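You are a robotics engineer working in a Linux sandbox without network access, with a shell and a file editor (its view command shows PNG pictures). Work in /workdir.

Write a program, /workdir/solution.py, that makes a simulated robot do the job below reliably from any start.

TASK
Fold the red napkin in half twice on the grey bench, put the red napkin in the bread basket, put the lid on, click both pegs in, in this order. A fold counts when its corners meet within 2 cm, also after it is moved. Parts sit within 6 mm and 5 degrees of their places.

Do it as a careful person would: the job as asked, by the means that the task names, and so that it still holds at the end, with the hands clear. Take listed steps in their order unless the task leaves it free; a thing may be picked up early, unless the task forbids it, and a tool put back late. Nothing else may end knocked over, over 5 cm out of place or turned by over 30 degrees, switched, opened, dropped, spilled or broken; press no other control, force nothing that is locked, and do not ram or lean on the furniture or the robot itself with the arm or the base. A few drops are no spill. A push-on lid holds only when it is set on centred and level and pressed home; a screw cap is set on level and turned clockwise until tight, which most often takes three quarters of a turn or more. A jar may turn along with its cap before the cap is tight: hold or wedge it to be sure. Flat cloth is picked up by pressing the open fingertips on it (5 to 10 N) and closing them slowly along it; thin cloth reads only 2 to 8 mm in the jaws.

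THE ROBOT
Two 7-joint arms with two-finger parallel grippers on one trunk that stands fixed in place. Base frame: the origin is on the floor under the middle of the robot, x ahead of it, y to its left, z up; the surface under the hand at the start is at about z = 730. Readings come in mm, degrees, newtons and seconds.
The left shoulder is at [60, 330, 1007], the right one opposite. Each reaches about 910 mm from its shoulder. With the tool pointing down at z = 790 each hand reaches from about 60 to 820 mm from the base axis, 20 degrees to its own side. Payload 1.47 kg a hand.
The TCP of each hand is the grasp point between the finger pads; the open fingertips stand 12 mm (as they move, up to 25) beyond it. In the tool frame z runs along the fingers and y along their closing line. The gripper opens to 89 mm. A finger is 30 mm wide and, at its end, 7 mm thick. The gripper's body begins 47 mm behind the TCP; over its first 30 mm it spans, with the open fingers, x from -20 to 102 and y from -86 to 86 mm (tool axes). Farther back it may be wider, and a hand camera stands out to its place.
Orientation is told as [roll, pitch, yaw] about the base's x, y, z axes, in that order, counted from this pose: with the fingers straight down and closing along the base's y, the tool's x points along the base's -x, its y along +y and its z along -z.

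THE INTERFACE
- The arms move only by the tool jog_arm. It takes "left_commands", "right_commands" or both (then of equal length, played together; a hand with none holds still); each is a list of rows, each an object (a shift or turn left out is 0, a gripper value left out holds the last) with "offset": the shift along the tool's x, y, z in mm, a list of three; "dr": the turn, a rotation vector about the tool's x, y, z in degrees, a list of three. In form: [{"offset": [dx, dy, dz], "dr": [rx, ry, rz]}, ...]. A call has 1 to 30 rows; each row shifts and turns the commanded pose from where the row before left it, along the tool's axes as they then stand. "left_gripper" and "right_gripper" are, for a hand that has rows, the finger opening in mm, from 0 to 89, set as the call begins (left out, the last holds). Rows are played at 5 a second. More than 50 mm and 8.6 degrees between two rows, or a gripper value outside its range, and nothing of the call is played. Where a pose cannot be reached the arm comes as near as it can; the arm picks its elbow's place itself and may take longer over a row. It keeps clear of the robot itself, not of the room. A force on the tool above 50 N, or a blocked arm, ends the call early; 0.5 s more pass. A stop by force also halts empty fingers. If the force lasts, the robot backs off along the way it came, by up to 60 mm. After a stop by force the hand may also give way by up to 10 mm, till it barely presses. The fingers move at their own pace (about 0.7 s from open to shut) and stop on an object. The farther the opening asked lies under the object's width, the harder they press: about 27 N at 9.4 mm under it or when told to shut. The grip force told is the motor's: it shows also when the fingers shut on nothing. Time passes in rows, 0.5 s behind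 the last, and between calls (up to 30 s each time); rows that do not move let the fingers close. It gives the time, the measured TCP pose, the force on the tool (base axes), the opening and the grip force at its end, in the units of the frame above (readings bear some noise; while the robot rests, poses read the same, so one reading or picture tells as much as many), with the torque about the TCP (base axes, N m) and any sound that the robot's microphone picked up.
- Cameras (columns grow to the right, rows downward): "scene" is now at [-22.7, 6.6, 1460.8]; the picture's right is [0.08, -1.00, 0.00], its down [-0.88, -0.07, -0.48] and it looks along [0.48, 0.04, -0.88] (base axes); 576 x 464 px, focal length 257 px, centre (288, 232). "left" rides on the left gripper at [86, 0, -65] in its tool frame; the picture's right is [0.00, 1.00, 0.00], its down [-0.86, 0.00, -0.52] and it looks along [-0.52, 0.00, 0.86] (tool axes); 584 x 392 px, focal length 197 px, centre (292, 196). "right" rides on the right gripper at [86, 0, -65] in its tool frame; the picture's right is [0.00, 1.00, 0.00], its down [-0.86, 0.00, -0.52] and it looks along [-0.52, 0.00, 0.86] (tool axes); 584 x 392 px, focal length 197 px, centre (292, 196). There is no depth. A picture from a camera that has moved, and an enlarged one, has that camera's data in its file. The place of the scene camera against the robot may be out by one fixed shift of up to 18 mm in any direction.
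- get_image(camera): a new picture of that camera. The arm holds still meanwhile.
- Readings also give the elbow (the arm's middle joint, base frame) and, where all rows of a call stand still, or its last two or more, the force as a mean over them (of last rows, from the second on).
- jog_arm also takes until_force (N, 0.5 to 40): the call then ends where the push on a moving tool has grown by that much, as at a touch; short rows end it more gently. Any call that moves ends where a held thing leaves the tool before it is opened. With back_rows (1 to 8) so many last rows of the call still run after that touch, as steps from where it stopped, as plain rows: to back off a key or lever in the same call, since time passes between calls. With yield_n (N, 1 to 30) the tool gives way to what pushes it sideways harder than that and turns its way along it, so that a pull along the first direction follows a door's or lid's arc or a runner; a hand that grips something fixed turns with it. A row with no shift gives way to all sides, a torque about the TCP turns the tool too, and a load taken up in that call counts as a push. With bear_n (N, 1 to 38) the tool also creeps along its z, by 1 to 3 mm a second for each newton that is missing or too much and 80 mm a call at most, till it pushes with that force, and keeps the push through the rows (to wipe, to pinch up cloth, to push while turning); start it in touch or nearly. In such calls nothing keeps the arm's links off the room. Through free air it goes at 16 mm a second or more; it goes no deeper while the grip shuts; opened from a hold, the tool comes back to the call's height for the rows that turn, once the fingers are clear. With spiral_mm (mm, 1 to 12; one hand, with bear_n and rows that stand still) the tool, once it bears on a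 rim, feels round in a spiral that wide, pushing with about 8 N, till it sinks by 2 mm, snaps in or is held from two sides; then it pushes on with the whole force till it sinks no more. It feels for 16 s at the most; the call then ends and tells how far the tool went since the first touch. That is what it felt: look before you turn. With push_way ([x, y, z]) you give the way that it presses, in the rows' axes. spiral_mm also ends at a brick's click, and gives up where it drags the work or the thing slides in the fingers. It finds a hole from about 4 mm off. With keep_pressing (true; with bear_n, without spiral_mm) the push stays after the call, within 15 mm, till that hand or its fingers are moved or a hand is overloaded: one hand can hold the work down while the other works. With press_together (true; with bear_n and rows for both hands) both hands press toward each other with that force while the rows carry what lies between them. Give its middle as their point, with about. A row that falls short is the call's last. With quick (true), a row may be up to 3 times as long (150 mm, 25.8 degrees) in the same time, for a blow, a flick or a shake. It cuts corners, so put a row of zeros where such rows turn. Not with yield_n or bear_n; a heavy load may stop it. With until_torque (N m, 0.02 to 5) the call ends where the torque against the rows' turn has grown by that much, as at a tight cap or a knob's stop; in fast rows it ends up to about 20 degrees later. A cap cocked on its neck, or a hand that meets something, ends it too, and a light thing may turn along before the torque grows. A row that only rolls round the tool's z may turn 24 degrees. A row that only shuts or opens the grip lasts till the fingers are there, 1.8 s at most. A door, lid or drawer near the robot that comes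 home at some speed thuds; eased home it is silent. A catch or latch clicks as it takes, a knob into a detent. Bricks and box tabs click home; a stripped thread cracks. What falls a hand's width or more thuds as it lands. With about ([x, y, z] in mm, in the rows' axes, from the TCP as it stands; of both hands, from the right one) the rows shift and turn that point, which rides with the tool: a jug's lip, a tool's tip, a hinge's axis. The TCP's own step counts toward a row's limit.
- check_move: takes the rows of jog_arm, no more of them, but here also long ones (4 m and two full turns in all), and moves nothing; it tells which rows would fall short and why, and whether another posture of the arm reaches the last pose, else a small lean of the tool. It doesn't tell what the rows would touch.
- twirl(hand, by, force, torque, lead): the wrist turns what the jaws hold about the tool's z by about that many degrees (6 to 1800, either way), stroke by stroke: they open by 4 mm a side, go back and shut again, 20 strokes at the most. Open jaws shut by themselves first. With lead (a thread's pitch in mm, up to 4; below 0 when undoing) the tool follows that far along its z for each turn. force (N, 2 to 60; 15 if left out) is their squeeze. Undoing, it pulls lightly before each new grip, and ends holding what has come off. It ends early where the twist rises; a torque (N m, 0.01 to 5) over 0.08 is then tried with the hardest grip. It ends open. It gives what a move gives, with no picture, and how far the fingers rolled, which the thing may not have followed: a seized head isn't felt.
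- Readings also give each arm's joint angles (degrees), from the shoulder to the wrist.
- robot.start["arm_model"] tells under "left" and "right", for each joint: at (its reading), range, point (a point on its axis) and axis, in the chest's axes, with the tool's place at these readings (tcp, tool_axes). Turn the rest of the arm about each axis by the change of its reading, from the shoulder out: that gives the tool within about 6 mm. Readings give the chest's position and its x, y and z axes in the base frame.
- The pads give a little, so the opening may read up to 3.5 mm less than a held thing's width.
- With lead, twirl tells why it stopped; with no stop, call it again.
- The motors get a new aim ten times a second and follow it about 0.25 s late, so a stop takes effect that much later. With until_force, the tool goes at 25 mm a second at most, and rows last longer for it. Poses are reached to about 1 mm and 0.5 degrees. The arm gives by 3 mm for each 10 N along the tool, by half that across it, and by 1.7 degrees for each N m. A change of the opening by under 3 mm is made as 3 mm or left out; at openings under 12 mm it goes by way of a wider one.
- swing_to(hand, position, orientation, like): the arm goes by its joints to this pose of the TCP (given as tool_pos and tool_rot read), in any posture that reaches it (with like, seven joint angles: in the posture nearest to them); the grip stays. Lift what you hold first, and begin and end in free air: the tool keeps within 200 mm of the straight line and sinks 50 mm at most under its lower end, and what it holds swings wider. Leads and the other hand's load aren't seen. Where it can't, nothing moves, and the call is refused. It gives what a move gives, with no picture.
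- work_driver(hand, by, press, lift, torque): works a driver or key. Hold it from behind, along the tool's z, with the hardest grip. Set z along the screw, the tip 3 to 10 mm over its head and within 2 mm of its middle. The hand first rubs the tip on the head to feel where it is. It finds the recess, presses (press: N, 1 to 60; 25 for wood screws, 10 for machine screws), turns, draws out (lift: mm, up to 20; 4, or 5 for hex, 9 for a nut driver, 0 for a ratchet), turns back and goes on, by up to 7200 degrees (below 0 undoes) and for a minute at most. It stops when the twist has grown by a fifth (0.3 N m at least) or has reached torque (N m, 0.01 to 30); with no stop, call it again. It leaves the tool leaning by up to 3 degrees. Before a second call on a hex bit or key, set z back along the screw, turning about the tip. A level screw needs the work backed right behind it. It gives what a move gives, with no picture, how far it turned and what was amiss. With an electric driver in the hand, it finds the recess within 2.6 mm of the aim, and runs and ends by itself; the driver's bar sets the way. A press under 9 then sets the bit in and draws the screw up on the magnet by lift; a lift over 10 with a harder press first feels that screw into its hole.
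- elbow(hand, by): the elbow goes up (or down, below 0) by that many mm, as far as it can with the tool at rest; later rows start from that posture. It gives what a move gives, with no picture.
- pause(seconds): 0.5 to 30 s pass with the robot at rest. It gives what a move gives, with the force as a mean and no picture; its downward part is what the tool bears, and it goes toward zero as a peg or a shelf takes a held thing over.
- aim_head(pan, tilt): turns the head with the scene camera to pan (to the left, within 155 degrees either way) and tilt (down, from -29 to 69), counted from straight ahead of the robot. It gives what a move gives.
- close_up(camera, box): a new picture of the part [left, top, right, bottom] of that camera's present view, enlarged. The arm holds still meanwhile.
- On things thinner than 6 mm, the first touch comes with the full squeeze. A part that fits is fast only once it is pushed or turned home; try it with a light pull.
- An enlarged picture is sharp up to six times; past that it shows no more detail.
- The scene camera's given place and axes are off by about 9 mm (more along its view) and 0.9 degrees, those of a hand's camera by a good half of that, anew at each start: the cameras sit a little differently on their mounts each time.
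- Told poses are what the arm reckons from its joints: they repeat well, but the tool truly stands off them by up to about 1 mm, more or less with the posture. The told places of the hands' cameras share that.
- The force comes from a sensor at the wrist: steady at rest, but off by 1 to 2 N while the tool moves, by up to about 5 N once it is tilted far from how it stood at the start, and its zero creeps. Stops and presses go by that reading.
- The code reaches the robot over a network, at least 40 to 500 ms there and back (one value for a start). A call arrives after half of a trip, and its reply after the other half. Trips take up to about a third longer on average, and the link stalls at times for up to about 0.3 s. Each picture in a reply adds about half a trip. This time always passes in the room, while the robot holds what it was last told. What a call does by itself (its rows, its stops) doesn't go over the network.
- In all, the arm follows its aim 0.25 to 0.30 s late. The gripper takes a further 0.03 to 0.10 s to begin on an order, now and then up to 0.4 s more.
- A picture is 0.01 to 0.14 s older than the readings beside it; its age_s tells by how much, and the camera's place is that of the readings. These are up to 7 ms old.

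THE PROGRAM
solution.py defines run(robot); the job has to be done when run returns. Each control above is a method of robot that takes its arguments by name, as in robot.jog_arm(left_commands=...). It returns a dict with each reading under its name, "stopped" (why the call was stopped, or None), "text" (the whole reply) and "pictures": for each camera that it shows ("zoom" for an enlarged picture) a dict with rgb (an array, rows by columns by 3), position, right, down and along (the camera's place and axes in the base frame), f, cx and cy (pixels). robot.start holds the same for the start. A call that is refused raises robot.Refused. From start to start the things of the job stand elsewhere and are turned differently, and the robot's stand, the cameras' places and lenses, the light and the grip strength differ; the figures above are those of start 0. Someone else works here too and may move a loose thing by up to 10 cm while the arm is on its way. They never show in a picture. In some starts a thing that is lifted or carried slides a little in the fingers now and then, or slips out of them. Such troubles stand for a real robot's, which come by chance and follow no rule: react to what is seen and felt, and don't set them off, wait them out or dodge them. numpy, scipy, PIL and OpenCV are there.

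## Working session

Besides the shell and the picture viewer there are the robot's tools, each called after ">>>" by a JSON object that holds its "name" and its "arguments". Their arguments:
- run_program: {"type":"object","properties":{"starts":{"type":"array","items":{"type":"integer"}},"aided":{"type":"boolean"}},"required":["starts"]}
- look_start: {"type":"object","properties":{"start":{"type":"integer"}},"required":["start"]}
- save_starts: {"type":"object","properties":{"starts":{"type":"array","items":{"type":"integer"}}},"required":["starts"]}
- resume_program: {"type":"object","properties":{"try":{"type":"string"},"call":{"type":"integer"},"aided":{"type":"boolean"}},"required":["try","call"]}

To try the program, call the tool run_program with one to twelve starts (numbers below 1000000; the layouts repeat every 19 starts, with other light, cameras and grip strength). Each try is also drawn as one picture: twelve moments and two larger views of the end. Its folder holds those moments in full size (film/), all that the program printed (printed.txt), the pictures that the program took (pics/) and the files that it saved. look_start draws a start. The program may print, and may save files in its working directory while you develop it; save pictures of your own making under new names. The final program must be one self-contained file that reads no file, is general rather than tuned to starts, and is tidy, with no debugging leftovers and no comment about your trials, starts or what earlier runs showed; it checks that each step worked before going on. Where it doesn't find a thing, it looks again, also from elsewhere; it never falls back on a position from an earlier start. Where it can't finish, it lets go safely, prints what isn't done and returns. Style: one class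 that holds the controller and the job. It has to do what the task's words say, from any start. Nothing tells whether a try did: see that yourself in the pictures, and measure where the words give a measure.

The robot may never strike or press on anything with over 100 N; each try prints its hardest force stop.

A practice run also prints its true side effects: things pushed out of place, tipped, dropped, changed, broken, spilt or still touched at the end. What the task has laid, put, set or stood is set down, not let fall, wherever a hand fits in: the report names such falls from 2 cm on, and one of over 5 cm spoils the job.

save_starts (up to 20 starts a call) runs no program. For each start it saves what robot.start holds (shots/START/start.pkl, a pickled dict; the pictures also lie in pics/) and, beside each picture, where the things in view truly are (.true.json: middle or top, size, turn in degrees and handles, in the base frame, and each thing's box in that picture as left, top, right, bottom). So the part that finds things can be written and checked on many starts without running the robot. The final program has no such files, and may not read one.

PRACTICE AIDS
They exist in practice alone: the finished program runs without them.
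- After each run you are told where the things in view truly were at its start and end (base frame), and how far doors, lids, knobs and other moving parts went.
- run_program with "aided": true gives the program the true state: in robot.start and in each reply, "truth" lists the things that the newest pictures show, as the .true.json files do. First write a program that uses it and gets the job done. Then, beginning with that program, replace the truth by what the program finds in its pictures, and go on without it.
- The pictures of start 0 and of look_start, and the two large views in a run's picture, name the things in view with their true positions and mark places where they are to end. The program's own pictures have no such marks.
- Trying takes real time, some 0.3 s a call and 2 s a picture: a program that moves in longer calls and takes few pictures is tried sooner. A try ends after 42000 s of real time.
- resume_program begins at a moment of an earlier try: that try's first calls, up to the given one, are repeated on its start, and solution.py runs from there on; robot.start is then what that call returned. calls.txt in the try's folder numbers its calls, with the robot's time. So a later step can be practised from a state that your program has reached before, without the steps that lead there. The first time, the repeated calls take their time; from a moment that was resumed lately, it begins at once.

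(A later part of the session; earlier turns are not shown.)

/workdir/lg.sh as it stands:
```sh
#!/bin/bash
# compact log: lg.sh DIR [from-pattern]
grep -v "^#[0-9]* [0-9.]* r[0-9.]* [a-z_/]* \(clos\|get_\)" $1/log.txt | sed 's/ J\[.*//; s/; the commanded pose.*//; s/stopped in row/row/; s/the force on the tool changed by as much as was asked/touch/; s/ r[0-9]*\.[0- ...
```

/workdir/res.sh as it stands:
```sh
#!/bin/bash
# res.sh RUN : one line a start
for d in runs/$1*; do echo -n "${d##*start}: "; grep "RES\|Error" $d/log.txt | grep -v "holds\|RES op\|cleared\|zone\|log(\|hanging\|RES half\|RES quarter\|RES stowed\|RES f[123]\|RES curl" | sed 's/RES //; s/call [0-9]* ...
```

View /workdir/view/m.png

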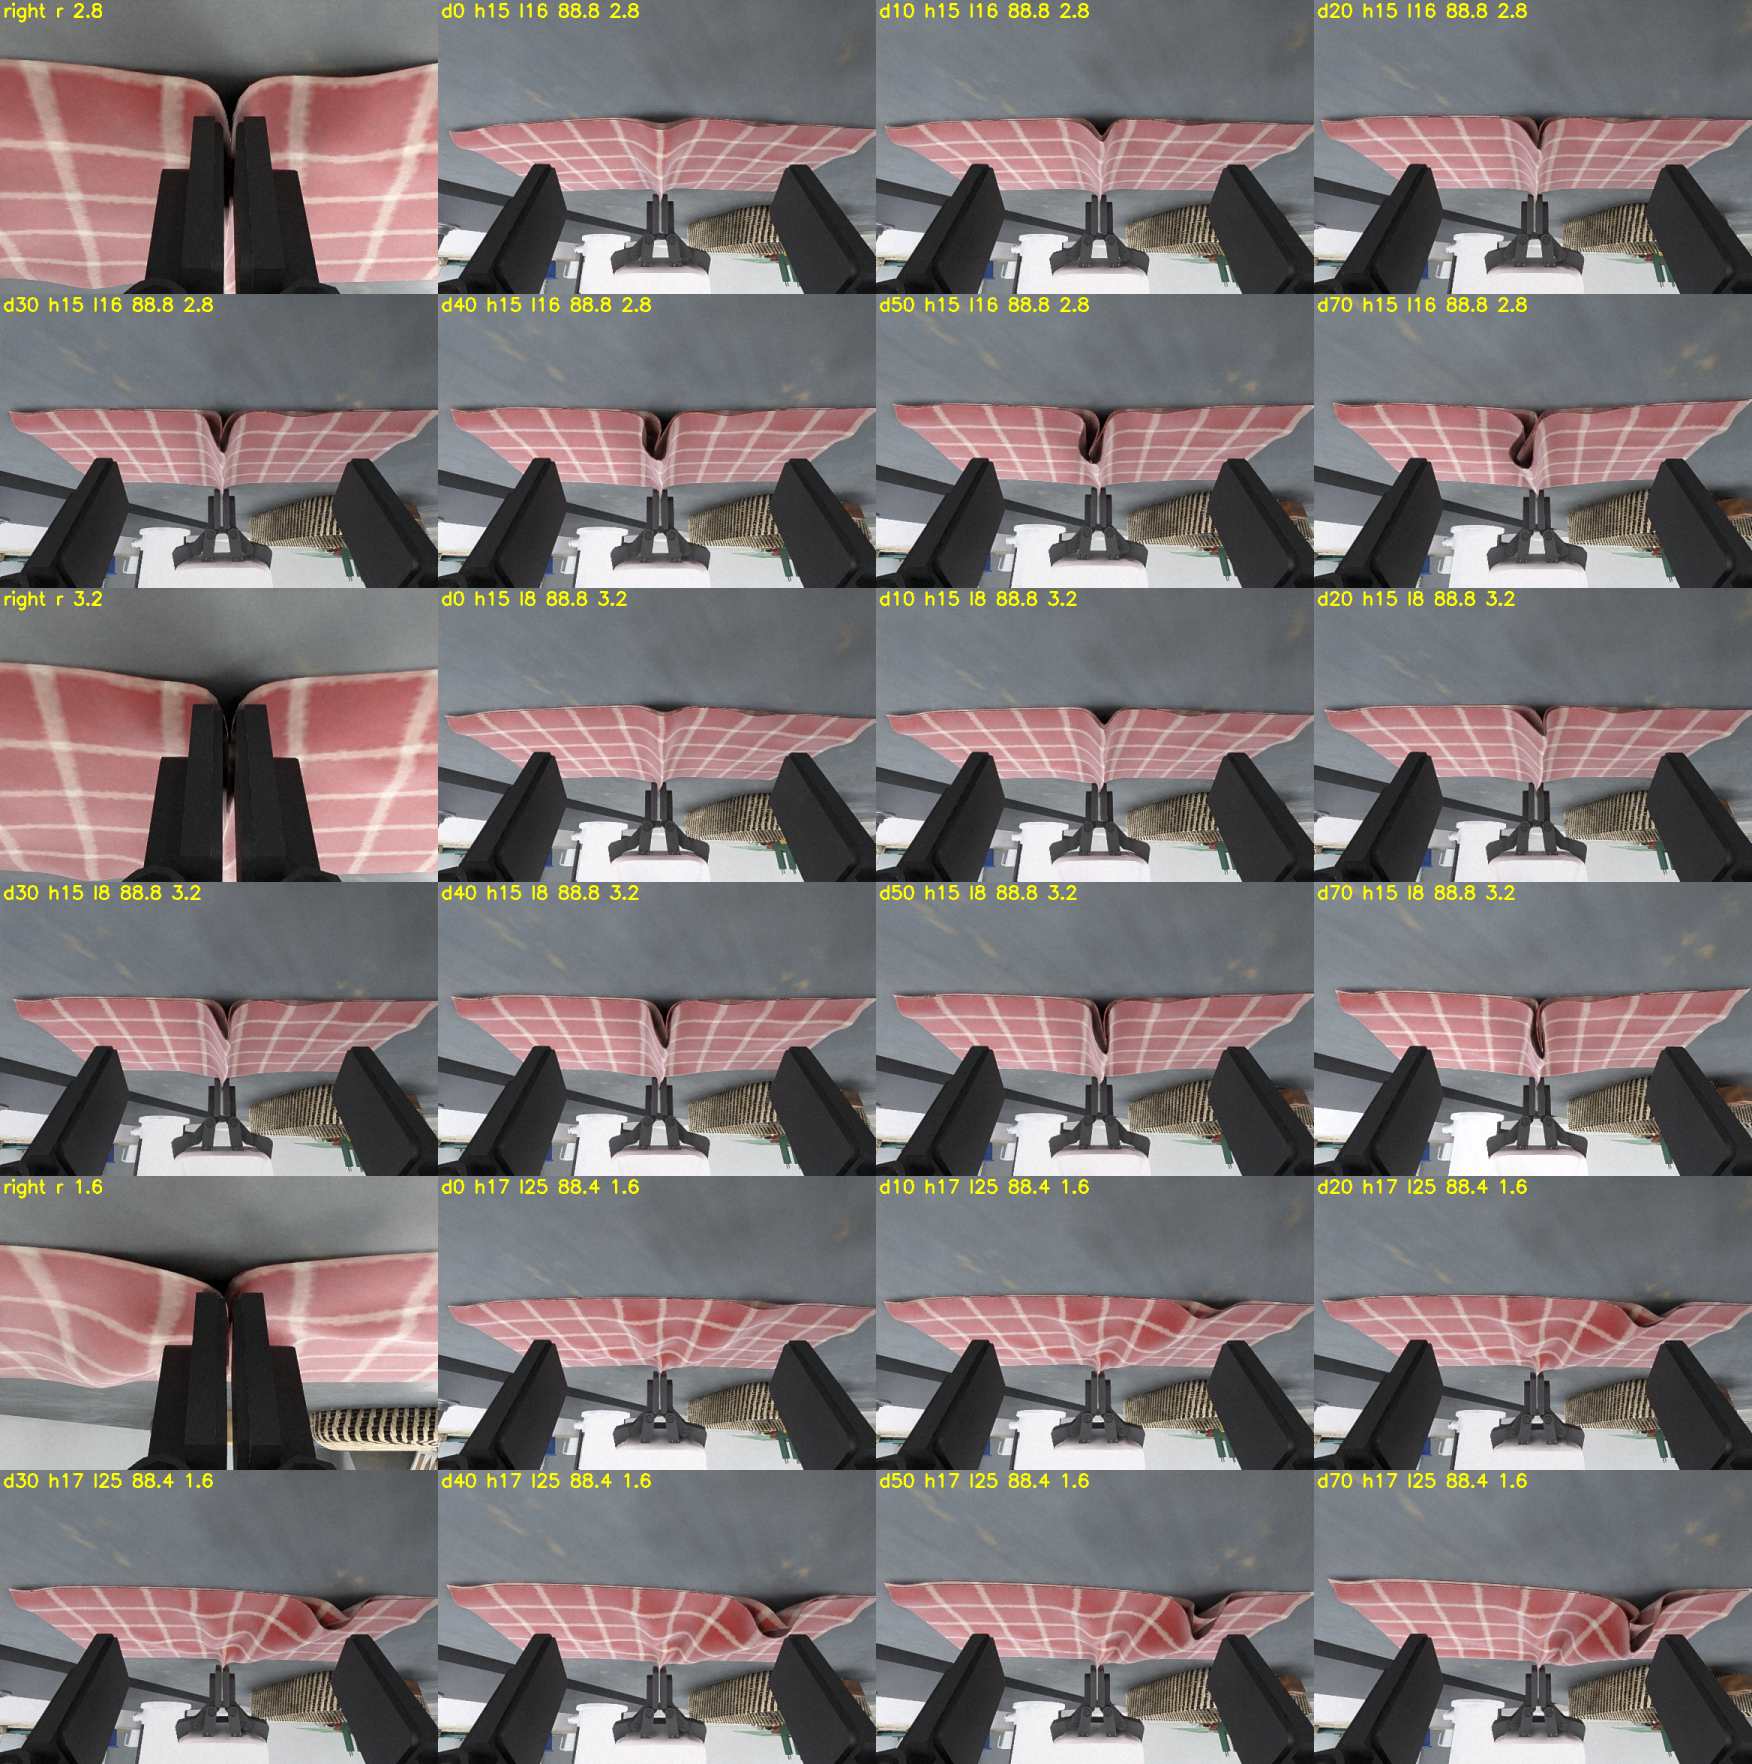

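```bash
cd /workdir; for s in 33 35 37; do echo == $s; ./lg.sh runs/099_start$s 200 | grep -A14 "=== quarter" | grep "put_nap\|RES"; ./lg.sh runs/099_start$s 200 | grep "stowed\|RES f2" ; done; for r in 090 091 092 093 094 095 096 097 098; do for d in runs/${r}_*; do echo "${d#runs/}: $(tail -1 $d/solution.py 2>/dev/null | cut -c1-200)"; grep RES $d/log.txt | grep -v "RES turn\|RES bends" | cut -c5-120; done; done | cut -c1-130 | head -120; cat dev/v.py dev/x2.py | head -60
```

```text
== 33
RES === quarter true 13 seen 7
#124 303.3 put_napkin/pinch/press/travel right=15 rightG=46.0 r [ 548.1 -128.1 752.3] y-177 F[0.0, 0.0, -0.1] o46.0/0
#125 305.1 advance_napkin/put_napkin/pinch/press right=4 until_force=8 r [ 548.3 -128.5 730.7] y-177 F[-0.4, -0.9, 2.7] o46.0/0
#126 306.3 put_napkin/pinch/press/hold right=2 bear_n=8 r [ 548.6 -126.6 729.7] y-177 F[-1.8, 0.3, 6.7][0.2, 0.05, 0.05] o46.4/1
#127 308.6 advance_napkin/put_napkin/pinch/hold right=1 rightG=0.0 bear_n=8 r [ 549.8 -125.6 731.9] y-177 l[0. 1.] F[-0.6, 0.5, 9.1][0.1, 0.03, 0.01] o4.8/28
#128 309.7 advance_napkin/put_napkin/pinch right=1 r [ 548.1 -128.4 739.1] y-177 F[-0.1, 0.0, 0.0] o4.8/28
RES op [4.8]
#129 316.6 advance_napkin/put_napkin right=30 r [ 378.5 -456.2 772.8] y-163 l[ 2. -7.] F[0.7, 0.2, 0.2] o4.8/28
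#130 318.0 advance_napkin/put_napkin right=3 r [ 384.8 -475.7 741.4] y-163 l[ 3. -9.] F[0.8, -0.3, 1.8] o4.8/28
#131 319.5 advance_napkin/put_napkin/let_go/hold right=1 rightG=40.0 r [ 384.1 -475.1 740.8] y-163 l[ 3. -9.] F[0.5, -0.3, 0.6] o39.6/0
#132 321.5 advance_napkin/put_napkin/let_go right=5 r [ 384.9 -474.7 831. ] y-163 l[ 3. -10.] F[0.3, -0.3, 0.3] o39.6/0
RES f2 call 134 t 326 sides 4 7 8 9 diag 8 11 open 0.25 top 30.0
RES f2 call 120 t 291 sides 4 13 8 1 diag 9 5 open 0.26 top 16.0
RES f2 call 134 t 326 sides 4 7 8 9 diag 8 11 open 0.25 top 30.0
#135 328.8 advance_napkin/stowed_miss/look/travel right=6 r [ 365.7 -349.6 1032.6] y90 l[ -0. -13.] F[0.3, -0.3, 0.4] o39.6/0
RES stowed call 136 t 329 sides 4 7 8 9 diag 8 11 open 0.25 top 30.0
MARK stowed136 call 136 t 328.8
RES === stowed true 11 seen 9
== 35
RES === quarter true 8 seen 11
#165 425.3 put_napkin/pinch/press/travel right=15 rightG=46.0 r [593.6 -63.3 751.5] y-177 F[-0.5, -0.1, 0.2] o46.2/0
#166 427.0 advance_napkin/put_napkin/pinch/press right=4 until_force=8 r [593.3 -63.9 731. ] y-177 F[-0.2, -0.4, 1.6] o46.2/0
#167 428.3 put_napkin/pinch/press/hold right=2 bear_n=8 r [593.8 -61.6 729.5] y-177 l[0. 1.] F[-1.3, 0.1, 5.6][0.18, -0.02, 0.02] o46.6/1
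#168 430.4 advance_napkin/put_napkin/pinch/hold right=1 rightG=0.0 bear_n=8 r [594.1 -59.8 731.9] y-177 l[0. 1.] F[0.2, 2.2, 7.0][0.11, -0.07, -0.01] o3.0/28
#169 431.5 advance_napkin/put_napkin/pinch right=1 r [593.4 -63.2 738.5] y-177 l[0. 1.] F[-0.4, 0.0, -0.1] o3.0/28
RES op [3.0]
#170 437.9 advance_napkin/put_napkin right=27 r [ 486.9 -406.8 742.1] y169 l[ -2. -10.] F[-0.4, -0.3, 0.1] o3.0/28
#171 439.4 advance_napkin/put_napkin/let_go/hold right=1 rightG=40.0 r [ 487. -406.6 742.1] y170 l[ -2. -10.] F[-0.4, -0.2, 0.0] o39.6/0
#172 441.1 advance_napkin/put_napkin/let_go right=4 r [ 486.9 -406.8 831.7] y170 l[ -2. -10.] F[-0.4, -0.2, -0.3] o39.6/0
RES f2 call 174 t 445 sides 119 4 119 26 diag 121 116 open 0.3 top 43.0
RES f2 call 161 t 413 sides 5 5 5 7 diag 2 8 open 0.27 top 12.0
RES f2 call 174 t 445 sides 119 4 119 26 diag 121 116 open 0.3 top 43.0
#175 447.5 advance_napkin/stowed_miss/look/travel right=6 r [ 500.2 -278. 1033.4] y90 l[ 0. -13.] F[-0.5, -0.1, 0.0] o39.6/0
== 37
RES === quarter true 9 seen 12
#163 347.9 put_napkin/pinch/press/travel right=15 rightG=46.0 r [595.8 -81.7 750.3] y-176 F[-0.2, 0.2, 0.0] o46.0/0
#164 349.7 advance_napkin/put_napkin/pinch/press right=4 until_force=8 r [598.6 -82.1 730.6] y-176 F[0.3, -0.7, 2.7] o46.0/0
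#165 350.8 put_napkin/pinch/press/hold right=2 bear_n=8 r [598.7 -80.1 729.9] y-176 F[-1.4, 0.1, 5.6][0.12, 0.05, 0.02] o46.8/1
#166 352.8 advance_napkin/put_napkin/pinch/hold right=1 rightG=0.0 bear_n=8 r [600. -79.7 732. ] y-176 F[0.1, 1.2, 7.7][-0.01, 0.05, 0.0] o2.8/25
#167 353.6 advance_napkin/put_napkin/pinch right=1 r [597.9 -82.2 738.4] y-176 F[0.0, -0.1, -0.3] o2.8/25
RES op [2.8]
#168 360.4 advance_napkin/put_napkin right=30 r [ 507.1 -487.4 773.6] y-178 l[ 0. -7.] F[-0.2, 0.2, -0.4] o2.8/25
#169 361.6 advance_napkin/put_napkin right=3 r [ 508. -508. 743.] y-178 l[ 1. -10.] F[0.1, 0.1, 0.5] o2.8/25
#170 362.8 advance_napkin/put_napkin/let_go/hold right=1 rightG=40.0 r [ 507.8 -508.2 742.9] y-178 l[ 0. -10.] F[0.0, -0.3, 0.2] o39.6/0
#171 364.4 advance_napkin/put_napkin/let_go right=5 r [ 508.5 -507.3 832.3] y-178 l[ 1. -10.] F[-0.1, 0.4, 0.2] o40.0/0
RES f2 call 173 t 368 sides 103 8 77 73 diag 99 80 open 0.27 top 50.0
RES f2 call 159 t 338 sides 1 5 4 9 diag 6 8 open 0.27 top 13.0
RES f2 call 173 t 368 sides 103 8 77 73 diag 99 80 open 0.27 top 50.0
#174 370.2 advance_napkin/stowed_miss/look/travel right=6 r [ 505. -378.3 1033. ] y90 l[ -0. -13.] F[-0.1, 0.0, -0.1] o40.0/0
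090_start24: VARIANT = [[[('p', 40, 15)], [(-215, 105)], [(-60, 90)], [(0, 68)], [(60, 45)], [(108, 25)], [(95, 10)]]]
before  11 mean -393 2 (1,-2,-1) (0,5,-1) (-1,1,0) (0,-4,4) op 32.4
op [3.6]
pinched 15 mean -382 3 (-1,-1,-2) (-1,5,-2) (-3,1,0) (6,-5,3) op 3.6
('p', 40, 15) 16 mean -467 3 (-3,0,-2) (2,6,-2) (0,3,1) (1,-8,3) op 3.6
(-215, 105) 14 mean -354 2 (0,-3,-1) (-3,4,-1) (-3,1,0) (8,-2,1) op 3.6
(-60, 90) 12 mean -221 1 (-1,-3,0) (-2,5,0) (-3,1,0) (7,-2,2) op 3.6
(0, 68) 36 mean -177 16 (9,-4,-15) (1,3,-5) (-6,1,2) (-4,0,18) op 3.6
(60, 45) 21 mean -130 9 (-6,-7,-3) (-2,2,-3) (-1,1,3) (11,2,3) op 3.6
(108, 25) 22 mean -90 8 (-7,-6,-3) (-2,2,-3) (-2,1,2) (11,1,3) op 3.6
(95, 10) 21 mean -96 8 (-6,-7,-3) (-2,2,-3) (-2,1,2) (10,2,3) op 3.6
left    20 mean -97 8 (-6,-7,-3) (-1,3,-3) (-1,1,2) (10,1,4) op 49.6
stowed call 31 t 219 sides 20 12 5 11 diag 11 13 open 0.21 top 49.0
091_start24: VARIANT = [[[('p', 60, 0), ('p', 160, -60), ('p', 250, -100)], [(-200, 255)], [(-120, 240)], [(-70, 200)], [(0, 135)]
before  11 mean -393 2 (1,-2,-1) (0,5,-1) (-1,1,0) (0,-4,4) op 32.4
op [3.1]
pinched 12 mean -386 2 (0,-2,-1) (0,5,-1) (-3,2,0) (3,-5,1) op 3.1
('p', 250, -100) 39 mean -472 91 (8,-12,-16) (-3,-4,-3) (-1,7,3) (-3,8,16) op 3.1
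(-200, 255) 40 mean -274 94 (14,-4,-15) (0,-3,-2) (-4,4,2) (-9,3,15) op 3.1
(-120, 240) 46 mean -195 80 (22,1,-16) (-1,-4,-2) (-8,2,2) (-11,0,16) op 3.1
(-70, 200) 18 mean -165 47 (4,-1,-2) (2,-3,-6) (-4,4,-1) (-2,0,10) op 3.1
(0, 135) 23 mean -166 38 (13,-5,0) (-3,4,-5) (-5,6,-4) (-4,-4,9) op 3.1
(60, 65) 39 mean -128 6 (3,-25,2) (-3,10,-1) (-4,13,-1) (4,1,0) op 3.1
(95, 10) 36 mean -95 6 (4,-23,0) (-4,11,-1) (-6,11,-1) (6,0,3) op 3.1
left    36 mean -97 6 (4,-23,-1) (-4,11,-1) (-6,11,-1) (6,0,3) op 50.4
stowed call 31 t 222 sides 24 17 2 36 diag 36 16 open 0.2 top 48.0
092_start24: VARIANT = [[[('p', 40, 15)], [(-215, 120), (-60, 140)], [(0, 120)], [(60, 70)], [(108, 25), (95, 10)]]]
before  11 mean -392 2 (1,-2,-1) (0,5,-1) (-1,1,0) (0,-4,4) op 32.4
op [3.6]
pinched 16 mean -381 3 (-1,-2,-2) (-1,6,-2) (-3,2,1) (6,-6,3) op 3.6
('p', 40, 15) 17 mean -471 3 (-2,0,-2) (2,6,-2) (0,3,1) (0,-9,3) op 3.6
(-60, 140) 40 mean -178 5 (-4,-20,-4) (1,-5,-4) (0,18,-1) (2,6,9) op 3.6
(0, 120) 39 mean -172 32 (2,-16,-15) (2,-4,-3) (-4,16,4) (0,5,15) op 3.6
(60, 70) 34 mean -117 6 (-4,-18,-1) (0,-2,0) (-3,15,0) (7,5,1) op 3.6
(95, 10) 32 mean -97 8 (-8,-16,-3) (0,0,-2) (0,14,3) (9,3,2) op 3.6
left    32 mean -97 9 (-8,-16,-4) (0,0,-3) (0,14,4) (9,3,3) op 50.4
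stowed call 27 t 217 sides 27 14 16 17 diag 32 11 open 0.21 top 48.0
pressed 7.3000380771677555 [-1.  -0.2  2.8] want -12.05456075090698 -4.3866981498901145
pressed 31 mean -97 9 (-8,-16,-4) (0,0,-3) (0,13,4) (9,3,3) op 0.0
slid    31 mean -106 9 (-8,-15,-4) (0,0,-3) (0,13,4) (7,2,3) op 0.0
off     30 mean -105 9 (-7,-15,-4) (0,0,-4) (0,12,4) (7,3,4) op 0.0
stowed call 39 t 232 sides 25 12 15 17 diag 30 11 open 0.22 top 46.0
pressed 7.100038077167824 [-0.6 -0.1  1.9] want -10.485718779058915 -3.879394499982076
pressed 30 mean -105 9 (-8,-15,-4) (0,0,-3) (0,12,4) (7,2,3) op 0.0
slid    31 mean -124 8 (-7,-15,-3) (0,0,-2) (0,13,3) (6,2,3) op 0.0
off     30 mean -123 9 (-7,-15,-4) (0,0,-4) (0,12,4) (7,3,4) op 0.0
stowed call 51 t 247 sides 25 12 15 17 diag 30 11 open 0.23 top 43.0
093_start24: VARIANT = [[[('p', 25, 15)], [(-230, 40), (-175, 66), (-125, 66)], [(-60, 45)], [(0, 30)], [(60, 22)], [(108, 18), (9
before  11 mean -393 2 (1,-2,-1) (0,5,-1) (-1,1,0) (0,-4,4) op 32.4
op [3.1]
pinched 13 mean -385 3 (-1,-2,-2) (0,5,-2) (-2,2,1) (5,-5,3) op 3.1
('p', 25, 15) 13 mean -467 3 (-2,0,-2) (3,4,-2) (0,2,0) (0,-7,3) op 3.1
(-125, 66) 13 mean -306 3 (-3,-2,-2) (0,6,-2) (-1,2,1) (5,-5,3) op 3.1
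(-60, 45) 17 mean -240 2 (-3,0,-1) (1,7,-1) (-2,1,1) (4,-9,1) op 3.1
(0, 30) 41 mean -175 17 (11,6,-15) (5,5,-3) (-7,-2,1) (-8,-9,16) op 3.1
(60, 22) 24 mean -137 19 (-2,7,7) (1,6,1) (-3,-2,-1) (5,-11,-7) op 3.1
(95, 10) 32 mean -102 7 (-8,12,-2) (1,5,-1) (-1,-3,2) (8,-14,2) op 3.1
left    31 mean -102 7 (-8,12,-2) (1,5,-1) (-1,-4,2) (8,-13,2) op 49.9
stowed call 29 t 218 sides 31 13 10 11 diag 18 21 open 0.22 top 47.0
094_start24: VARIANT = [put2, [[(-185, 85)], [(-110, 95)], [(-40, 75)], [(30, 50, 5)], [(78, 25, 10), (66, 10, 10)]]]
before  11 mean -66 2 (2,0,-1) (-4,3,-1) (-2,0,0) (3,-2,4) op 32.4
op [2.9]
pinched 19 mean -56 3 (0,0,-2) (-6,3,-2) (-4,0,1) (11,-3,3) op 2.9
(-185, 85) 21 mean -295 3 (0,-1,-2) (-5,4,-2) (-6,1,2) (12,-4,2) op 2.9
(-110, 95) 21 mean -217 2 (0,-1,-1) (-6,3,-1) (-6,1,1) (13,-3,2) op 2.9
(-40, 75) 22 mean -164 7 (0,-1,-6) (-1,3,-5) (-2,1,-4) (4,-3,15) op 2.9
(30, 50, 5) 20 mean -103 7 (-4,0,-2) (-4,3,-2) (-5,1,2) (14,-4,2) op 2.9
(66, 10, 10) 20 mean -76 7 (-3,0,-2) (-5,3,-2) (-5,1,1) (13,-4,2) op 2.9
left    18 mean -78 7 (-2,0,-2) (-4,3,-2) (-5,1,2) (12,-3,2) op 39.6
stowed call 29 t 214 sides 15 18 4 4 diag 5 18 open 0.26 top 28.0
095_start24: VARIANT = [put2, [[(-185, 85), (-110, 95), (-40, 75), (30, 50, 5)], [(72, 25, 10), (56, 10, 10)]]]
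before  11 mean -67 2 (2,0,-1) (-4,3,-1) (-2,0,0) (3,-2,4) op 32.4
press 0.0017134408864194484 [ 0.1 -0.7  5.6]
moved 23.40826095462104 3.0007615372087457
pinched 10 mean -71 2 (2,0,-1) (-3,3,-1) (-2,0,0) (2,-2,3) op 12.8
(30, 50, 5) 25 mean -112 21 (-4,2,-3) (-5,4,3) (-4,2,6) (13,-9,-6) op 11.2
(56, 10, 10) 29 mean -94 8 (-2,1,-3) (-7,4,-3) (-7,2,2) (17,-9,3) op 11.2
left    28 mean -105 8 (-2,2,-3) (-6,4,-3) (-7,2,2) (16,-9,3) op 40.0
stowed call 28 t 217 sides 23 27 6 5 diag 8 28 open 0.27 top 25.0
096_start24: VARIANT = [put2, [[(-185, 85), (-110, 95), (-40, 75), (30, 50, 5)], [(78, 25, 10), (66, 10, 10)]], 46, 6, 8, 0, 0, 1]
before  11 mean -488 2 (0,-2,-1) (3,4,-1) (0,2,0) (-2,-3,4) op 32.4
op [7.9]
pinched 10 mean -474 3 (-2,-2,-2) (3,4,-2) (0,2,0) (0,-3,3) op 7.9
(30, 50, 5) 10 mean -90 7 (-3,0,-2) (2,2,-2) (1,3,1) (0,-5,3) op 7.6
(66, 10, 10) 11 mean -68 8 (-1,0,-3) (1,3,-3) (0,3,2) (-1,-5,4) op 7.6
left    11 mean -68 8 (-1,0,-3) (1,3,-3) (0,3,2) (-1,-5,4) op 39.6
stowed call 24 t 211 sides 8 8 5 5 diag 6 11 open 0.27 top 16.0
097_start25: HALF='81'
start z [2.0, 19.0, 1.0, 6.0] diag 467 [667. -86.]
a call 4 t 154 sides 330 337 338 339 diag 483 467 open 0.98 top 19.0
ploughed z [1.0, 23.0, 1.0, 6.0] diag 471 [679. -94.]
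pressed [-1.2 -0.8 11.1] z [1.0, 11.0, 1.0, 6.0] diag 478 [686. -97.]
after press z [1.0, 17.0, 1.0, 6.0] diag 473 [681. -95.]
ploughed z [1.0, 17.0, 1.0, 6.0] diag 475 [682. -96.]
pressed [-5.8 -4.6 30. ] z [1.0, 8.0, 1.0, 6.0] diag 479 [690. -95.]
after press z [1.0, 16.0, 1.0, 6.0] diag 473 [681. -95.]
b call 24 t 192 sides 339 338 340 334 diag 481 473 open 1.0 top 16.0
astride z [1.0, 15.0, 1.0, 6.0] diag 449 [660. -81.]
pinched 1.6 z [1.0, 19.0, 1.0, 6.0] diag 444 [656. -79.]
after pinch z [1.0, 17.0, 1.0, 6.0] diag 460 [670. -87.]
c call 38 t 216 sides 331 327 340 334 diag 481 460 open 0.99 top 17.0
098_start25: HALF='81'
start z [2.0, 19.0, 1.0, 6.0] diag 467 [667. -86.]
astride z [2.0, 1.0, 1.0, 6.0] diag 467 [668. -85.]
pinched 2.4 z [1.0, 0.0, 1.0, 6.0] diag 434 [655. -68.]
after pinch z [1.0, 1.0, 1.0, 6.0] diag 460 [674. -90.]
stretched z [1.0, 43.0, 1.0, 6.0] diag 470 [ 698. -113.]
c call 21 t 184 sides 323 339 337 339 diag 480 468 open 0.97 top 12.0
astride z [1.0, 0.0, 1.0, 6.0] diag 470 [ 693. -134.]
pinched 1.9 z [1.0, 1.0, 1.0, 6.0] diag 444 [ 685. -121.]
after pinch z [1.0, 1.0, 1.0, 6.0] diag 455 [ 685. -136.]
stretched z [1.0, 1.0, 1.0, 6.0] diag 473 [ 714. -156.]
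c call 40 t 242 sides 339 340 330 336 diag 478 473 open 0.98 top 13.0
astride z [1.0, 1.0, 1.0, 6.0] diag 472 [ 714. -155.]
pinched 2.4 z [1.0, 0.0, 4.0, 6.0] diag 437 [ 700. -148.]
after pinch z [1.0, 1.0, 5.0, 6.0] diag 442 [ 698. -157.]
stretched z [1.0, 2.0, 1.0, 6.0] diag 469 [ 733. -181.]
c call 59 t 302 sides 338 332 297 337 diag 453 469 open 0.96 top 32.0
def run_no(): return int(os.path.basename(os.getcwd()).split('_')[0])
VARIANT = {101: (watch, 22, 16, 47, 12, [(0, 15, 16), (10, 15, 16), (20, 15, 16), (30, 15, 16), (40, 15, 16), (50, 15, 16), (70, 15, 16)]),
           102: (watch, 15, 16, 47, 12, [(0, 15, 8), (10, 15, 8), (20, 15, 8), (30, 15, 8), (40, 15, 8), (50, 15, 8), (70, 15, 8)]),
           103: (watch, 17, 30, 47, 12, [(0, 17, 25), (10, 17, 25), (20, 17, 25), (30, 17, 25), (40, 17, 25), (50, 17, 25), (70, 17, 25)])}[run_no()]
def corner(job, k, tag):
    Q = own(job); c = Q.mean(0); o = Q[(k + 2) % 4]; log('RES', tag, 'z', (Q[:, 2] - 730).tolist(), 'diag', int(norm((Q[k] - o)[:2])), Q[k, :2]); return Q
def shot(job, hand, p, tag):
    job._view = job.look(hand, at(p), 70, 220, pitch=0.); keep(job, tag)
def main(job):
    restore(job, '../089_start25/state_half%s.pkl' % HALF); job.folds = 0; job.taken = {}
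    k = 1; Q = corner(job, k, 'start'); out = unit(at(Q[k]) - at(Q[(k + 2) % 4])); tip = at(Q[(k + 2) % 4]) + 481 * out
    hand = hand_for(tip); job.make_room(hand, tip); shot(job, hand, tip - 20 * out, 'a')
    P = lambda d, h=0: min((job.cloth_pose(hand, at(tip - d * out, h), bearing(out) + t) for t in (90, 270)), key=lambda p: wrist_yaw(hand, tip, p.yaw)[1])
    for force, rows in ((12, 5), (30, 30)):
        job.travel({hand: P(45, 20)}, grip=0); job.go({hand: [P(45, 5), P(20, 5)]}, step=8.); corner(job, k, 'ploughed')
        job.move({hand: P(20, 0)}, step=3., until_force=4); job.hold([hand], rows, bear_n=force); corner(job, k, 'pressed %s' % job.force(hand))
        job.go({hand: P(20, 40)}, settle=4); corner(job, k, 'after press')
    shot(job, hand, tip - 20 * out, 'b')
    job.travel({hand: P(45, 20)}, grip=0); job.go({hand: [P(45, 5), P(4, 5)]}, step=8.)
    job.go({hand: P(24, 5)}, grip=32, settle=3); job.move({hand: P(24, 0)}, step=3., until_force=4); job.hold([hand], 3, bear_n=6); corner(job, k, 'astride')
    job.hold([hand], 1, grip=0, bear_n=6); corner(job, k, 'pinched %s' % job.opening(hand)); tips(job, 'p', [hand])
    job.hold([hand], 1, grip=40); job.go({hand: P(24, 40)}, settle=4); corner(job, k, 'after pinch'); shot(job, hand, tip - 20 * out, 'c')
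def main(job):
    restore(job, '../089_start25/state_half%s.pkl' % HALF); job.folds = 0; job.taken = {}
    k = 1; Q = corner(job, k, 'start'); out = unit(at(Q[k]) - at(Q[(k + 2) % 4])); hand = hand_for(Q[k]); job.make_room(hand, Q[k])
    P = lambda d, h=0: min((job.cloth_pose(hand, at(tip - d * out, h), bearing(out) + t) for t in (90, 270)), key=lambda p: wrist_yaw(hand, tip, p.yaw)[1])
    def stretch():
        job.travel({hand: P(30, 30)}, grip=0); job.move({hand: P(30, 0)}, step=5., until_force=3); job.move({hand: shifted(job.pose(hand), 30 * out)}, step=8., bear_n=3)
        job.go({hand: shifted(job.pose(hand), UP * 40)}, settle=4); return corner(job, k, 'stretched')
    for d, op, wait in ((26, 40, 2), (26, 40, 25), (36, 44, 25)):
        tip = at(Q[k]) + 7 * out
        job.travel({hand: P(d, 30)}, grip=op); job.move({hand: P(d, 0)}, step=5., until_force=4); job.hold([hand], 3, bear_n=8); corner(job, k, 'astride')
        job.hold([hand], 1, grip=0, bear_n=8); corner(job, k, 'pinched %s' % job.opening(hand)); tips(job, 'p', [hand])
        job.go({hand: P(d, 6)}); job.robot.pause(seconds=wait)
        job.hold([hand], 1, grip=op); job.go({hand: P(d, 50)}, settle=4); Q = corner(job, k, 'after pinch'); tip = at(Q[k]) + 7 * out
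        Q = stretch(); shot(job, hand, tip, 'c')
```

```bash
cd /workdir; ./res.sh 099; for s in 27 32 36; do echo == $s; ./lg.sh runs/099_start$s 260 | grep "fold_once\|=== half\|=== curl\|PRINT\|RES hanging" | grep -v "travel\|lay_fold"; done
```

```text
19: p0s 0.3|p1 0.7|p1s 0.8|p2 0.98|p2s 1.0|curl c3 true 1.0 seen -1 dir 44|half true 13 seen 18|TOP|p1 0.97|p1s 1.0|curl c3 true 1.0 seen 1 dir -44|half true 2 seen 7|quarter true 50 seen 37|TOP|p1 0.53|TOP|p2 0.69|p2s 0.69|p3 0.83|p3s 0.87|
21: p0s 0.32|p1 0.6|p1s 0.6|TOP|!the napkin was not caught|p2s 0.67|TOP|!the napkin was not caught|p3s 0.72|p4 0.97|p4s 1.0|curl c1 true 2.0 seen 1 dir -45|half true 9 seen 11|quarter true 49 seen 47|TOP|p1 0.62|p1s 0.62|TOP|p2 0.63|p2s 0.63|TOP|p3 0.72|p3s 0.71|p4 0.95|p4s 0.98|p5 0.99|p5s 0.98|
22: p0s 0.2|!the peg was missed|p0s 0.2|p1 0.39|p2 0.48|p3 0.95|p3s 0.97|p4 0.97|p4s 0.97|p5 0.97|p5s 1.0|curl c3 true 21.0 seen 20 dir -45|FLIP|p6 0.92|p6s 0.92|p7 0.89|p7s 0.91|p8 0.99|p8s 1.0|curl c1 true 1.0 seen 1 dir 44|half true 9 seen 12|quarter true 41 seen 7|
25: p0s 0.27|p1 0.51|p2 0.95|p2s 1.0|curl c1 true 9.0 seen 7 dir -46|half true 7 seen 8|quarter true 23 seen 25|TOP|!the napkin was not caught|p1s 0.27|TOP|p2 0.49|p3 0.66|p3s 0.66|TOP|!the napkin was not caught|p4s 0.63|TOP|p5 0.87|p5s 0.99|curl c3 true 1.0 seen 0 dir -46|half true 12 seen 12|!the napkin slipped out|half true 26 seen 99|TOP|
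27: p0s 0.3|p1 0.87|p1s 0.89|p2 0.87|p2s 0.89|p3 0.97|p3s 0.97|p4 1.0|curl c3 true 8.0 seen -1 dir 44|!the napkin was not caught|p4s 0.68|TOP|!the napkin was not caught|p5s 0.62|TOP|!the napkin was not caught|p6s 0.64|TOP|!the napkin was not caught|p7s 0.61|TOP|p8 0.87|p8s 0.96|curl c3 true 10.0 seen 3 dir 43|!the napkin was not caught|p8s 0.68|TOP|p9 0.92|p9s 0.97|curl c3 true 6.0 seen 0 dir 43|half true 29 seen 29|TOP|
31: p0s 0.25|p1 0.51|p2 0.38|TOP|p3 0.46|p4 0.61|p4s 0.83|p5 0.97|p5s 0.96|p6 0.96|p6s 1.0|curl c2 true 5.0 seen 3 dir -45|half true 8 seen 10|quarter true 16 seen 29|TOP|!the napkin was not caught|p1s 0.21|TOP|!the napkin was not caught|p2s 0.21|TOP|
32: p0s 0.3|p1 0.71|p1s 0.89|!the peg was missed|p1s 0.89|!row 12 (right hand): the arm was blocked (hand on|p2s 0.73|!the napkin was not caught|p3s 0.77|p4 1.0|p4s 1.0|curl c1 true 1.0 seen -2 dir 45|half true 56 seen 22|TOP|!the napkin was not caught|p1s 0.5|TOP|p2 0.52|TOP|p3 0.86|p3s 0.97|p4 0.98|p4s 0.97|!the napkin was not caught|p5s 0.9|
33: p0s 0.3|p1 0.64|p1s 0.79|p2 0.98|p2s 1.0|curl c3 true 3.0 seen 1 dir 44|half true 2 seen 13|quarter true 13 seen 7|stowed true 11 seen 9|part True min 27|part True min 30|!something slipped out of a hand|part True min 38|!something slipped out of a hand|part True min 44|PRINT The job is done.|
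34: p0s 0.29|!the peg was missed|p0s 0.29|p1 0.76|p1s 0.98|curl c1 true 3.0 seen 4 dir -47|half true 14 seen 14|quarter true 150 seen 99|TOP|p1 0.74|p1s 0.74|p2 0.5|TOP|!the napkin was not caught|!the lid or the basket is not seen|p3s 0.5|TOP|p4 0.71|p4s 0.86|p5 0.97|curl c1 true 10.0 seen 10 dir 43|half true 13 seen 13|quarter true 23 seen 19|TOP|
35: p0s 0.3|!something slipped out of a hand|p0s 0.3|p1 0.63|p1s 0.63|TOP|p2 0.93|p2s 0.97|p3 0.98|p3s 0.99|p4 0.98|p4s 0.99|curl c1 true 1.0 seen -1 dir 43|half true 5 seen 9|quarter true 8 seen 11|p0s 0.23|TOP|p1 0.74|p1s 0.74|p2 0.96|
36: p0s 0.31|!the peg was missed|p0s 0.31|p1 0.81|p1s 0.97|curl c1 true 7.0 seen 3 dir -43|half true 12 seen 15|quarter true 18 seen 25|TOP|!the napkin was not caught|p1s 0.27|TOP|p2 0.57|p3 0.98|p3s 0.99|curl c1 true 22.0 seen 20 dir -45|FLIP|p4 0.99|p4s 1.0|p5 0.98|p5s 1.0|p6 1.0|p6s 1.0|p7 0.99|p7s 1.0|curl c2 true 1.0 seen -1 dir 45|!something slipped out of a hand|
37: p0s 0.27|p1 0.69|p1s 0.88|!the napkin was not caught|p2s 0.72|p3 0.87|p3s 0.89|p4 0.99|curl c1 true 1.0 seen 5 dir -45|half true 5 seen 9|quarter true 9 seen 12|p0s 0.23|TOP|p1 0.26|TOP|p2 0.35|p3 0.37|TOP|
== 27
RES === curl c3 true 8.0 seen -1 dir 44
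#111 260.6 prepare_napkin/fold_once/pinch/press left=4 right=4 until_force=8 l [489.5 -47.7 730.3] y179 F[-0.6, -0.1, -0.1] o47.2/0 r [792.1 -53.7 736.3] y179 l[18. 2.] F[0.8, -0.7, 0.1] o46.8/0
#112 262.3 fold_once/pinch/press/hold left=2 right=2 bear_n=8 l [490.7 -49.8 729.3] y179 F[-1.0, -0.1, 7.9][0.02, -0.02, 0.0] o47.5/1 r [795.6 -53. 735.3] y179 l[18. 1.] F[-1.2, -0.2, 5.7][-0.19, 0.13, -0.05] o47.2/1
#113 268.1 prepare_napkin/fold_once/pinch/hold left=1 right=1 leftG=0.0 rightG=0.0 bear_n=8 l [490.8 -50.4 730.8] y178 F[-0.1, -1.5, 7.9][-0.03, 0.03, 0.03] o2.4/9 r [796.6 -53.5 735.9] y179 l[18. 2.] F[-0.7, -1.5, 8.0][-0.03, 0.17, 0.02] o0.0/20
#114 269.0 advance_napkin/prepare_napkin/fold_once/pinch left=1 right=1 l [488.8 -47.5 735.9] y179 F[-0.4, 0.0, -0.6] o2.4/9 r [794.8 -53.5 739.9] y179 l[18. 2.] F[0.7, -0.1, -0.7] o0.0/20
RES PRINT Trying again: the napkin was not caught
RES PRINT Trying again: the napkin was not caught
RES PRINT Trying again: the napkin was not caught
RES PRINT Trying again: the napkin was not caught
RES === curl c3 true 10.0 seen 3 dir 43
#220 507.8 prepare_napkin/fold_once/pinch/press left=4 right=4 until_force=8 l [454.4 -49.5 730.5] y178 F[0.0, 0.4, -0.2] o47.2/0 r [750.6 -58. 733.3] y178 l[7. 2.] F[-0.1, 0.4, -0.7] o46.4/0
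#221 509.0 fold_once/pinch/press/hold left=2 right=2 bear_n=8 l [454.9 -49.6 729.1] y178 F[-2.5, 2.4, 10.6][0.11, 0.15, 0.01] o48.0/2 r [752.6 -56.9 732.5] y178 l[8. 2.] F[-1.7, -0.2, 5.6][-0.23, 0.11, -0.03] o46.8/2
#222 514.7 prepare_napkin/fold_once/pinch/hold left=1 right=1 leftG=0.0 rightG=0.0 bear_n=8 l [455.5 -50.6 730.9] y178 l[ 0. -1.] F[0.1, -0.2, 7.5][-0.05, 0.06, -0.01] o2.4/5 r [754.1 -57.6 733. ] y178 l[8. 2.] F[-1.4, -1.8, 7.7][0.01, 0.11, 0.04] o0.0/23
#223 515.7 advance_napkin/prepare_napkin/fold_once/pinch left=1 right=1 l [454.4 -48.7 737. ] y178 F[0.4, 0.2, -0.4] o2.4/5 r [751.8 -57.2 736. ] y178 l[8. 2.] F[0.1, 0.3, -0.8] o0.0/22
RES PRINT Trying again: the napkin was not caught
RES === curl c3 true 6.0 seen 0 dir 43
#264 615.7 prepare_napkin/fold_once/pinch/press left=4 right=4 until_force=8 l [449.6 -39.4 729.8] y178 F[0.2, -0.1, -0.6] o47.2/0 r [748.3 -51.5 732.8] y177 l[7. 2.] F[0.3, 0.4, 0.4] o47.2/1
#265 617.4 fold_once/pinch/press/hold left=2 right=2 bear_n=8 l [451.2 -41.7 729.2] y178 F[-1.2, 1.2, 9.4][0.09, 0.11, 0.0] o47.5/1 r [749.8 -51.5 732.5] y177 l[8. 2.] F[-1.0, -0.2, 5.7][-0.27, 0.07, -0.01] o47.5/1
#266 623.2 prepare_napkin/fold_once/pinch/hold left=1 right=1 leftG=0.0 rightG=0.0 bear_n=8 l [451.4 -41. 730.9] y177 F[0.0, 0.8, 8.6][-0.04, 0.1, -0.01] o2.4/6 r [751.5 -52.6 733. ] y178 l[8. 2.] F[-0.5, -2.0, 7.4][-0.14, 0.08, 0.04] o1.6/28
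#267 624.2 advance_napkin/prepare_napkin/fold_once/pinch left=1 right=1 l [450.1 -39.6 737. ] y178 F[0.0, 0.5, -0.7] o2.4/5 r [749.4 -51.4 737. ] y178 l[7. 2.] F[-0.3, 0.2, -1.1] o1.6/28
RES hanging [[548, 142, 29], [561, 125, 25], [861, -24, 27], [840, -12, 16]] max 354 open 0.1 top 197.0 op 2.4 1.6
RES === half true 29 seen 29
== 32
RES PRINT Trying again: the peg was missed
RES PRINT Trying again: row 12 (right hand): the arm was blocked (hand on something outside)
RES PRINT Trying again: the napkin was not caught
RES === curl c1 true 1.0 seen -2 dir 45
#162 387.7 prepare_napkin/fold_once/pinch/press left=4 right=4 until_force=8 l [298.5 53.7 729.5] y-180 F[0.2, 0.2, 0.1] o47.2/0 r [601.2 54.8 729.5] y-180 F[-0.2, -0.2, 1.8] o47.2/1 > stops so far: 1
#163 389.1 fold_once/pinch/press/hold left=2 right=2 bear_n=8 l [298.7 52.8 729. ] y-180 F[-0.8, 2.4, 11.6][0.12, 0.04, 0.02] o48.0/2 r [601.4 55. 729.3] y-180 F[-0.4, -0.7, 5.6][-0.07, -0.01, 0.0] o47.6/1 > stops so far: 1
#164 395.0 prepare_napkin/fold_once/pinch/hold left=1 right=1 leftG=0.0 rightG=0.0 bear_n=8 l [299.5 52.4 730.4] y-180 F[-4.6, 7.5, 27.4][0.1, 0.11, -0.02] o2.0/28 r [603.4 54.6 731.1] y-180 F[-1.3, -2.6, 8.5][-0.06, 0.02, 0.0] o2.4/6 > stops so far: 1
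#165 396.9 advance_napkin/prepare_napkin/fold_once/pinch left=1 right=1 l [299. 54. 738.7] y-180 F[-0.1, 0.1, -0.4] o2.0/28 r [600.6 55.9 738.3] y-180 F[-0.1, 0.2, -0.1] o2.4/6 > stops so far: 1
RES hanging [[371, 288, 26], [659, 103, 25], [659, 102, 29], [363, 253, 37]] max 342 open 0.09 top 198.0 op 2.0 2.4
RES === half true 56 seen 22
RES PRINT Trying again: the napkin was not caught
RES PRINT Trying again: the napkin was not caught
== 36
RES PRINT Trying again: the peg was missed
RES === curl c1 true 7.0 seen 3 dir -43
#83 178.0 prepare_napkin/fold_once/pinch/press left=4 right=4 until_force=8 l [509. 156.6 730.1] y92 F[0.2, 0.7, 1.0] o46.7/1 r [ 517.3 -140.1 729.8] y92 F[-0.5, -0.1, 2.2] o47.5/0
#84 179.7 fold_once/pinch/press/hold left=2 right=2 bear_n=8 l [509.4 156.3 729.6] y91 F[-2.0, 2.5, 10.1][0.06, 0.22, -0.04] o47.2/1 r [ 517.7 -139.8 730.1] y92 F[-1.2, -0.9, 8.3][-0.05, 0.16, 0.01] o44.8/3
#85 185.4 prepare_napkin/fold_once/pinch/hold left=1 right=1 leftG=0.0 rightG=0.0 bear_n=8 l [509.1 155.5 731.4] y92 F[-1.7, 1.3, 7.9][0.03, 0.11, -0.01] o2.4/5 r [ 518. -139.3 731. ] y92 F[-1.6, 0.0, 7.8][0.01, 0.02, -0.01] o2.4/10
#86 186.3 advance_napkin/prepare_napkin/fold_once/pinch left=1 right=1 l [508.5 157.2 738.7] y92 F[0.3, 0.2, -0.7] o2.4/4 r [ 516.4 -140.2 738.3] y92 F[-0.1, 0.0, -0.4] o2.4/10
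RES hanging [[355, 222, 27], [641, 37, 29], [640, 20, 26], [359, 216, 30]] max 349 open 0.11 top 197.0 op 2.4 2.4
RES === half true 12 seen 15
RES hanging [[668, 89, 28], [701, 91, 36], [685, 85, 16], [672, 83, 20]] max 34 open 0.06 top 197.0 op 2.7 2.7
RES PRINT Trying again: the napkin was not caught
RES === curl c1 true 22.0 seen 20 dir -45
RES === curl c2 true 1.0 seen -1 dir 45
#263 627.8 prepare_napkin/fold_once/pinch/press left=4 right=4 until_force=8 l [359.4 1.8 730.3] y-180 F[0.0, 0.0, -0.2] o46.4/0 r [658.3 3.2 732.6] y-180 l[10. 0.] F[-0.1, 0.2, 0.0] o47.2/0 > stops so far: 1, the hardest at 50 N
#264 628.9 fold_once/pinch/press/hold left=2 right=2 bear_n=8 l [359.7 1.1 729.4] y-180 F[-1.7, 2.6, 10.7][0.18, 0.2, -0.02] o47.2/2 r [661. 5.1 731.8] y-180 l[10. 0.] F[-2.4, -0.7, 6.7][-0.02, 0.06, 0.02] o47.5/1 > stops so far: 1, the hardest at 50 N
#265 631.0 prepare_napkin/fold_once/pinch/hold left=1 right=1 leftG=0.0 rightG=0.0 bear_n=8 l [361.2 0.6 731.1] y-180 F[-1.0, 1.8, 10.9][0.08, 0.14, -0.05] o1.9/28 r [661.2 7.6 733.5] y-180 l[10. 1.] F[-2.2, 1.5, 8.3][0.03, 0.05, 0.0] o0.8/28 > stops so far: 1
#266 632.0 advance_napkin/prepare_napkin/fold_once/pinch left=1 right=1 l [359.5 2.6 738.4] y-180 F[0.2, 0.2, -0.9] o1.9/28 r [660.1 3.5 737.8] y-180 l[10. 0.] F[-0.6, -0.5, 0.1] o0.8/28 > stops so far: 1, the hardest at 50 N
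RES hanging [[352, 211, 28], [634, 36, 31], [610, 30, 1], [354, 226, 30]] max 338 open 0.1 top 197.0 op 1.9 0.8
RES PRINT Trying again: something slipped out of a hand
```

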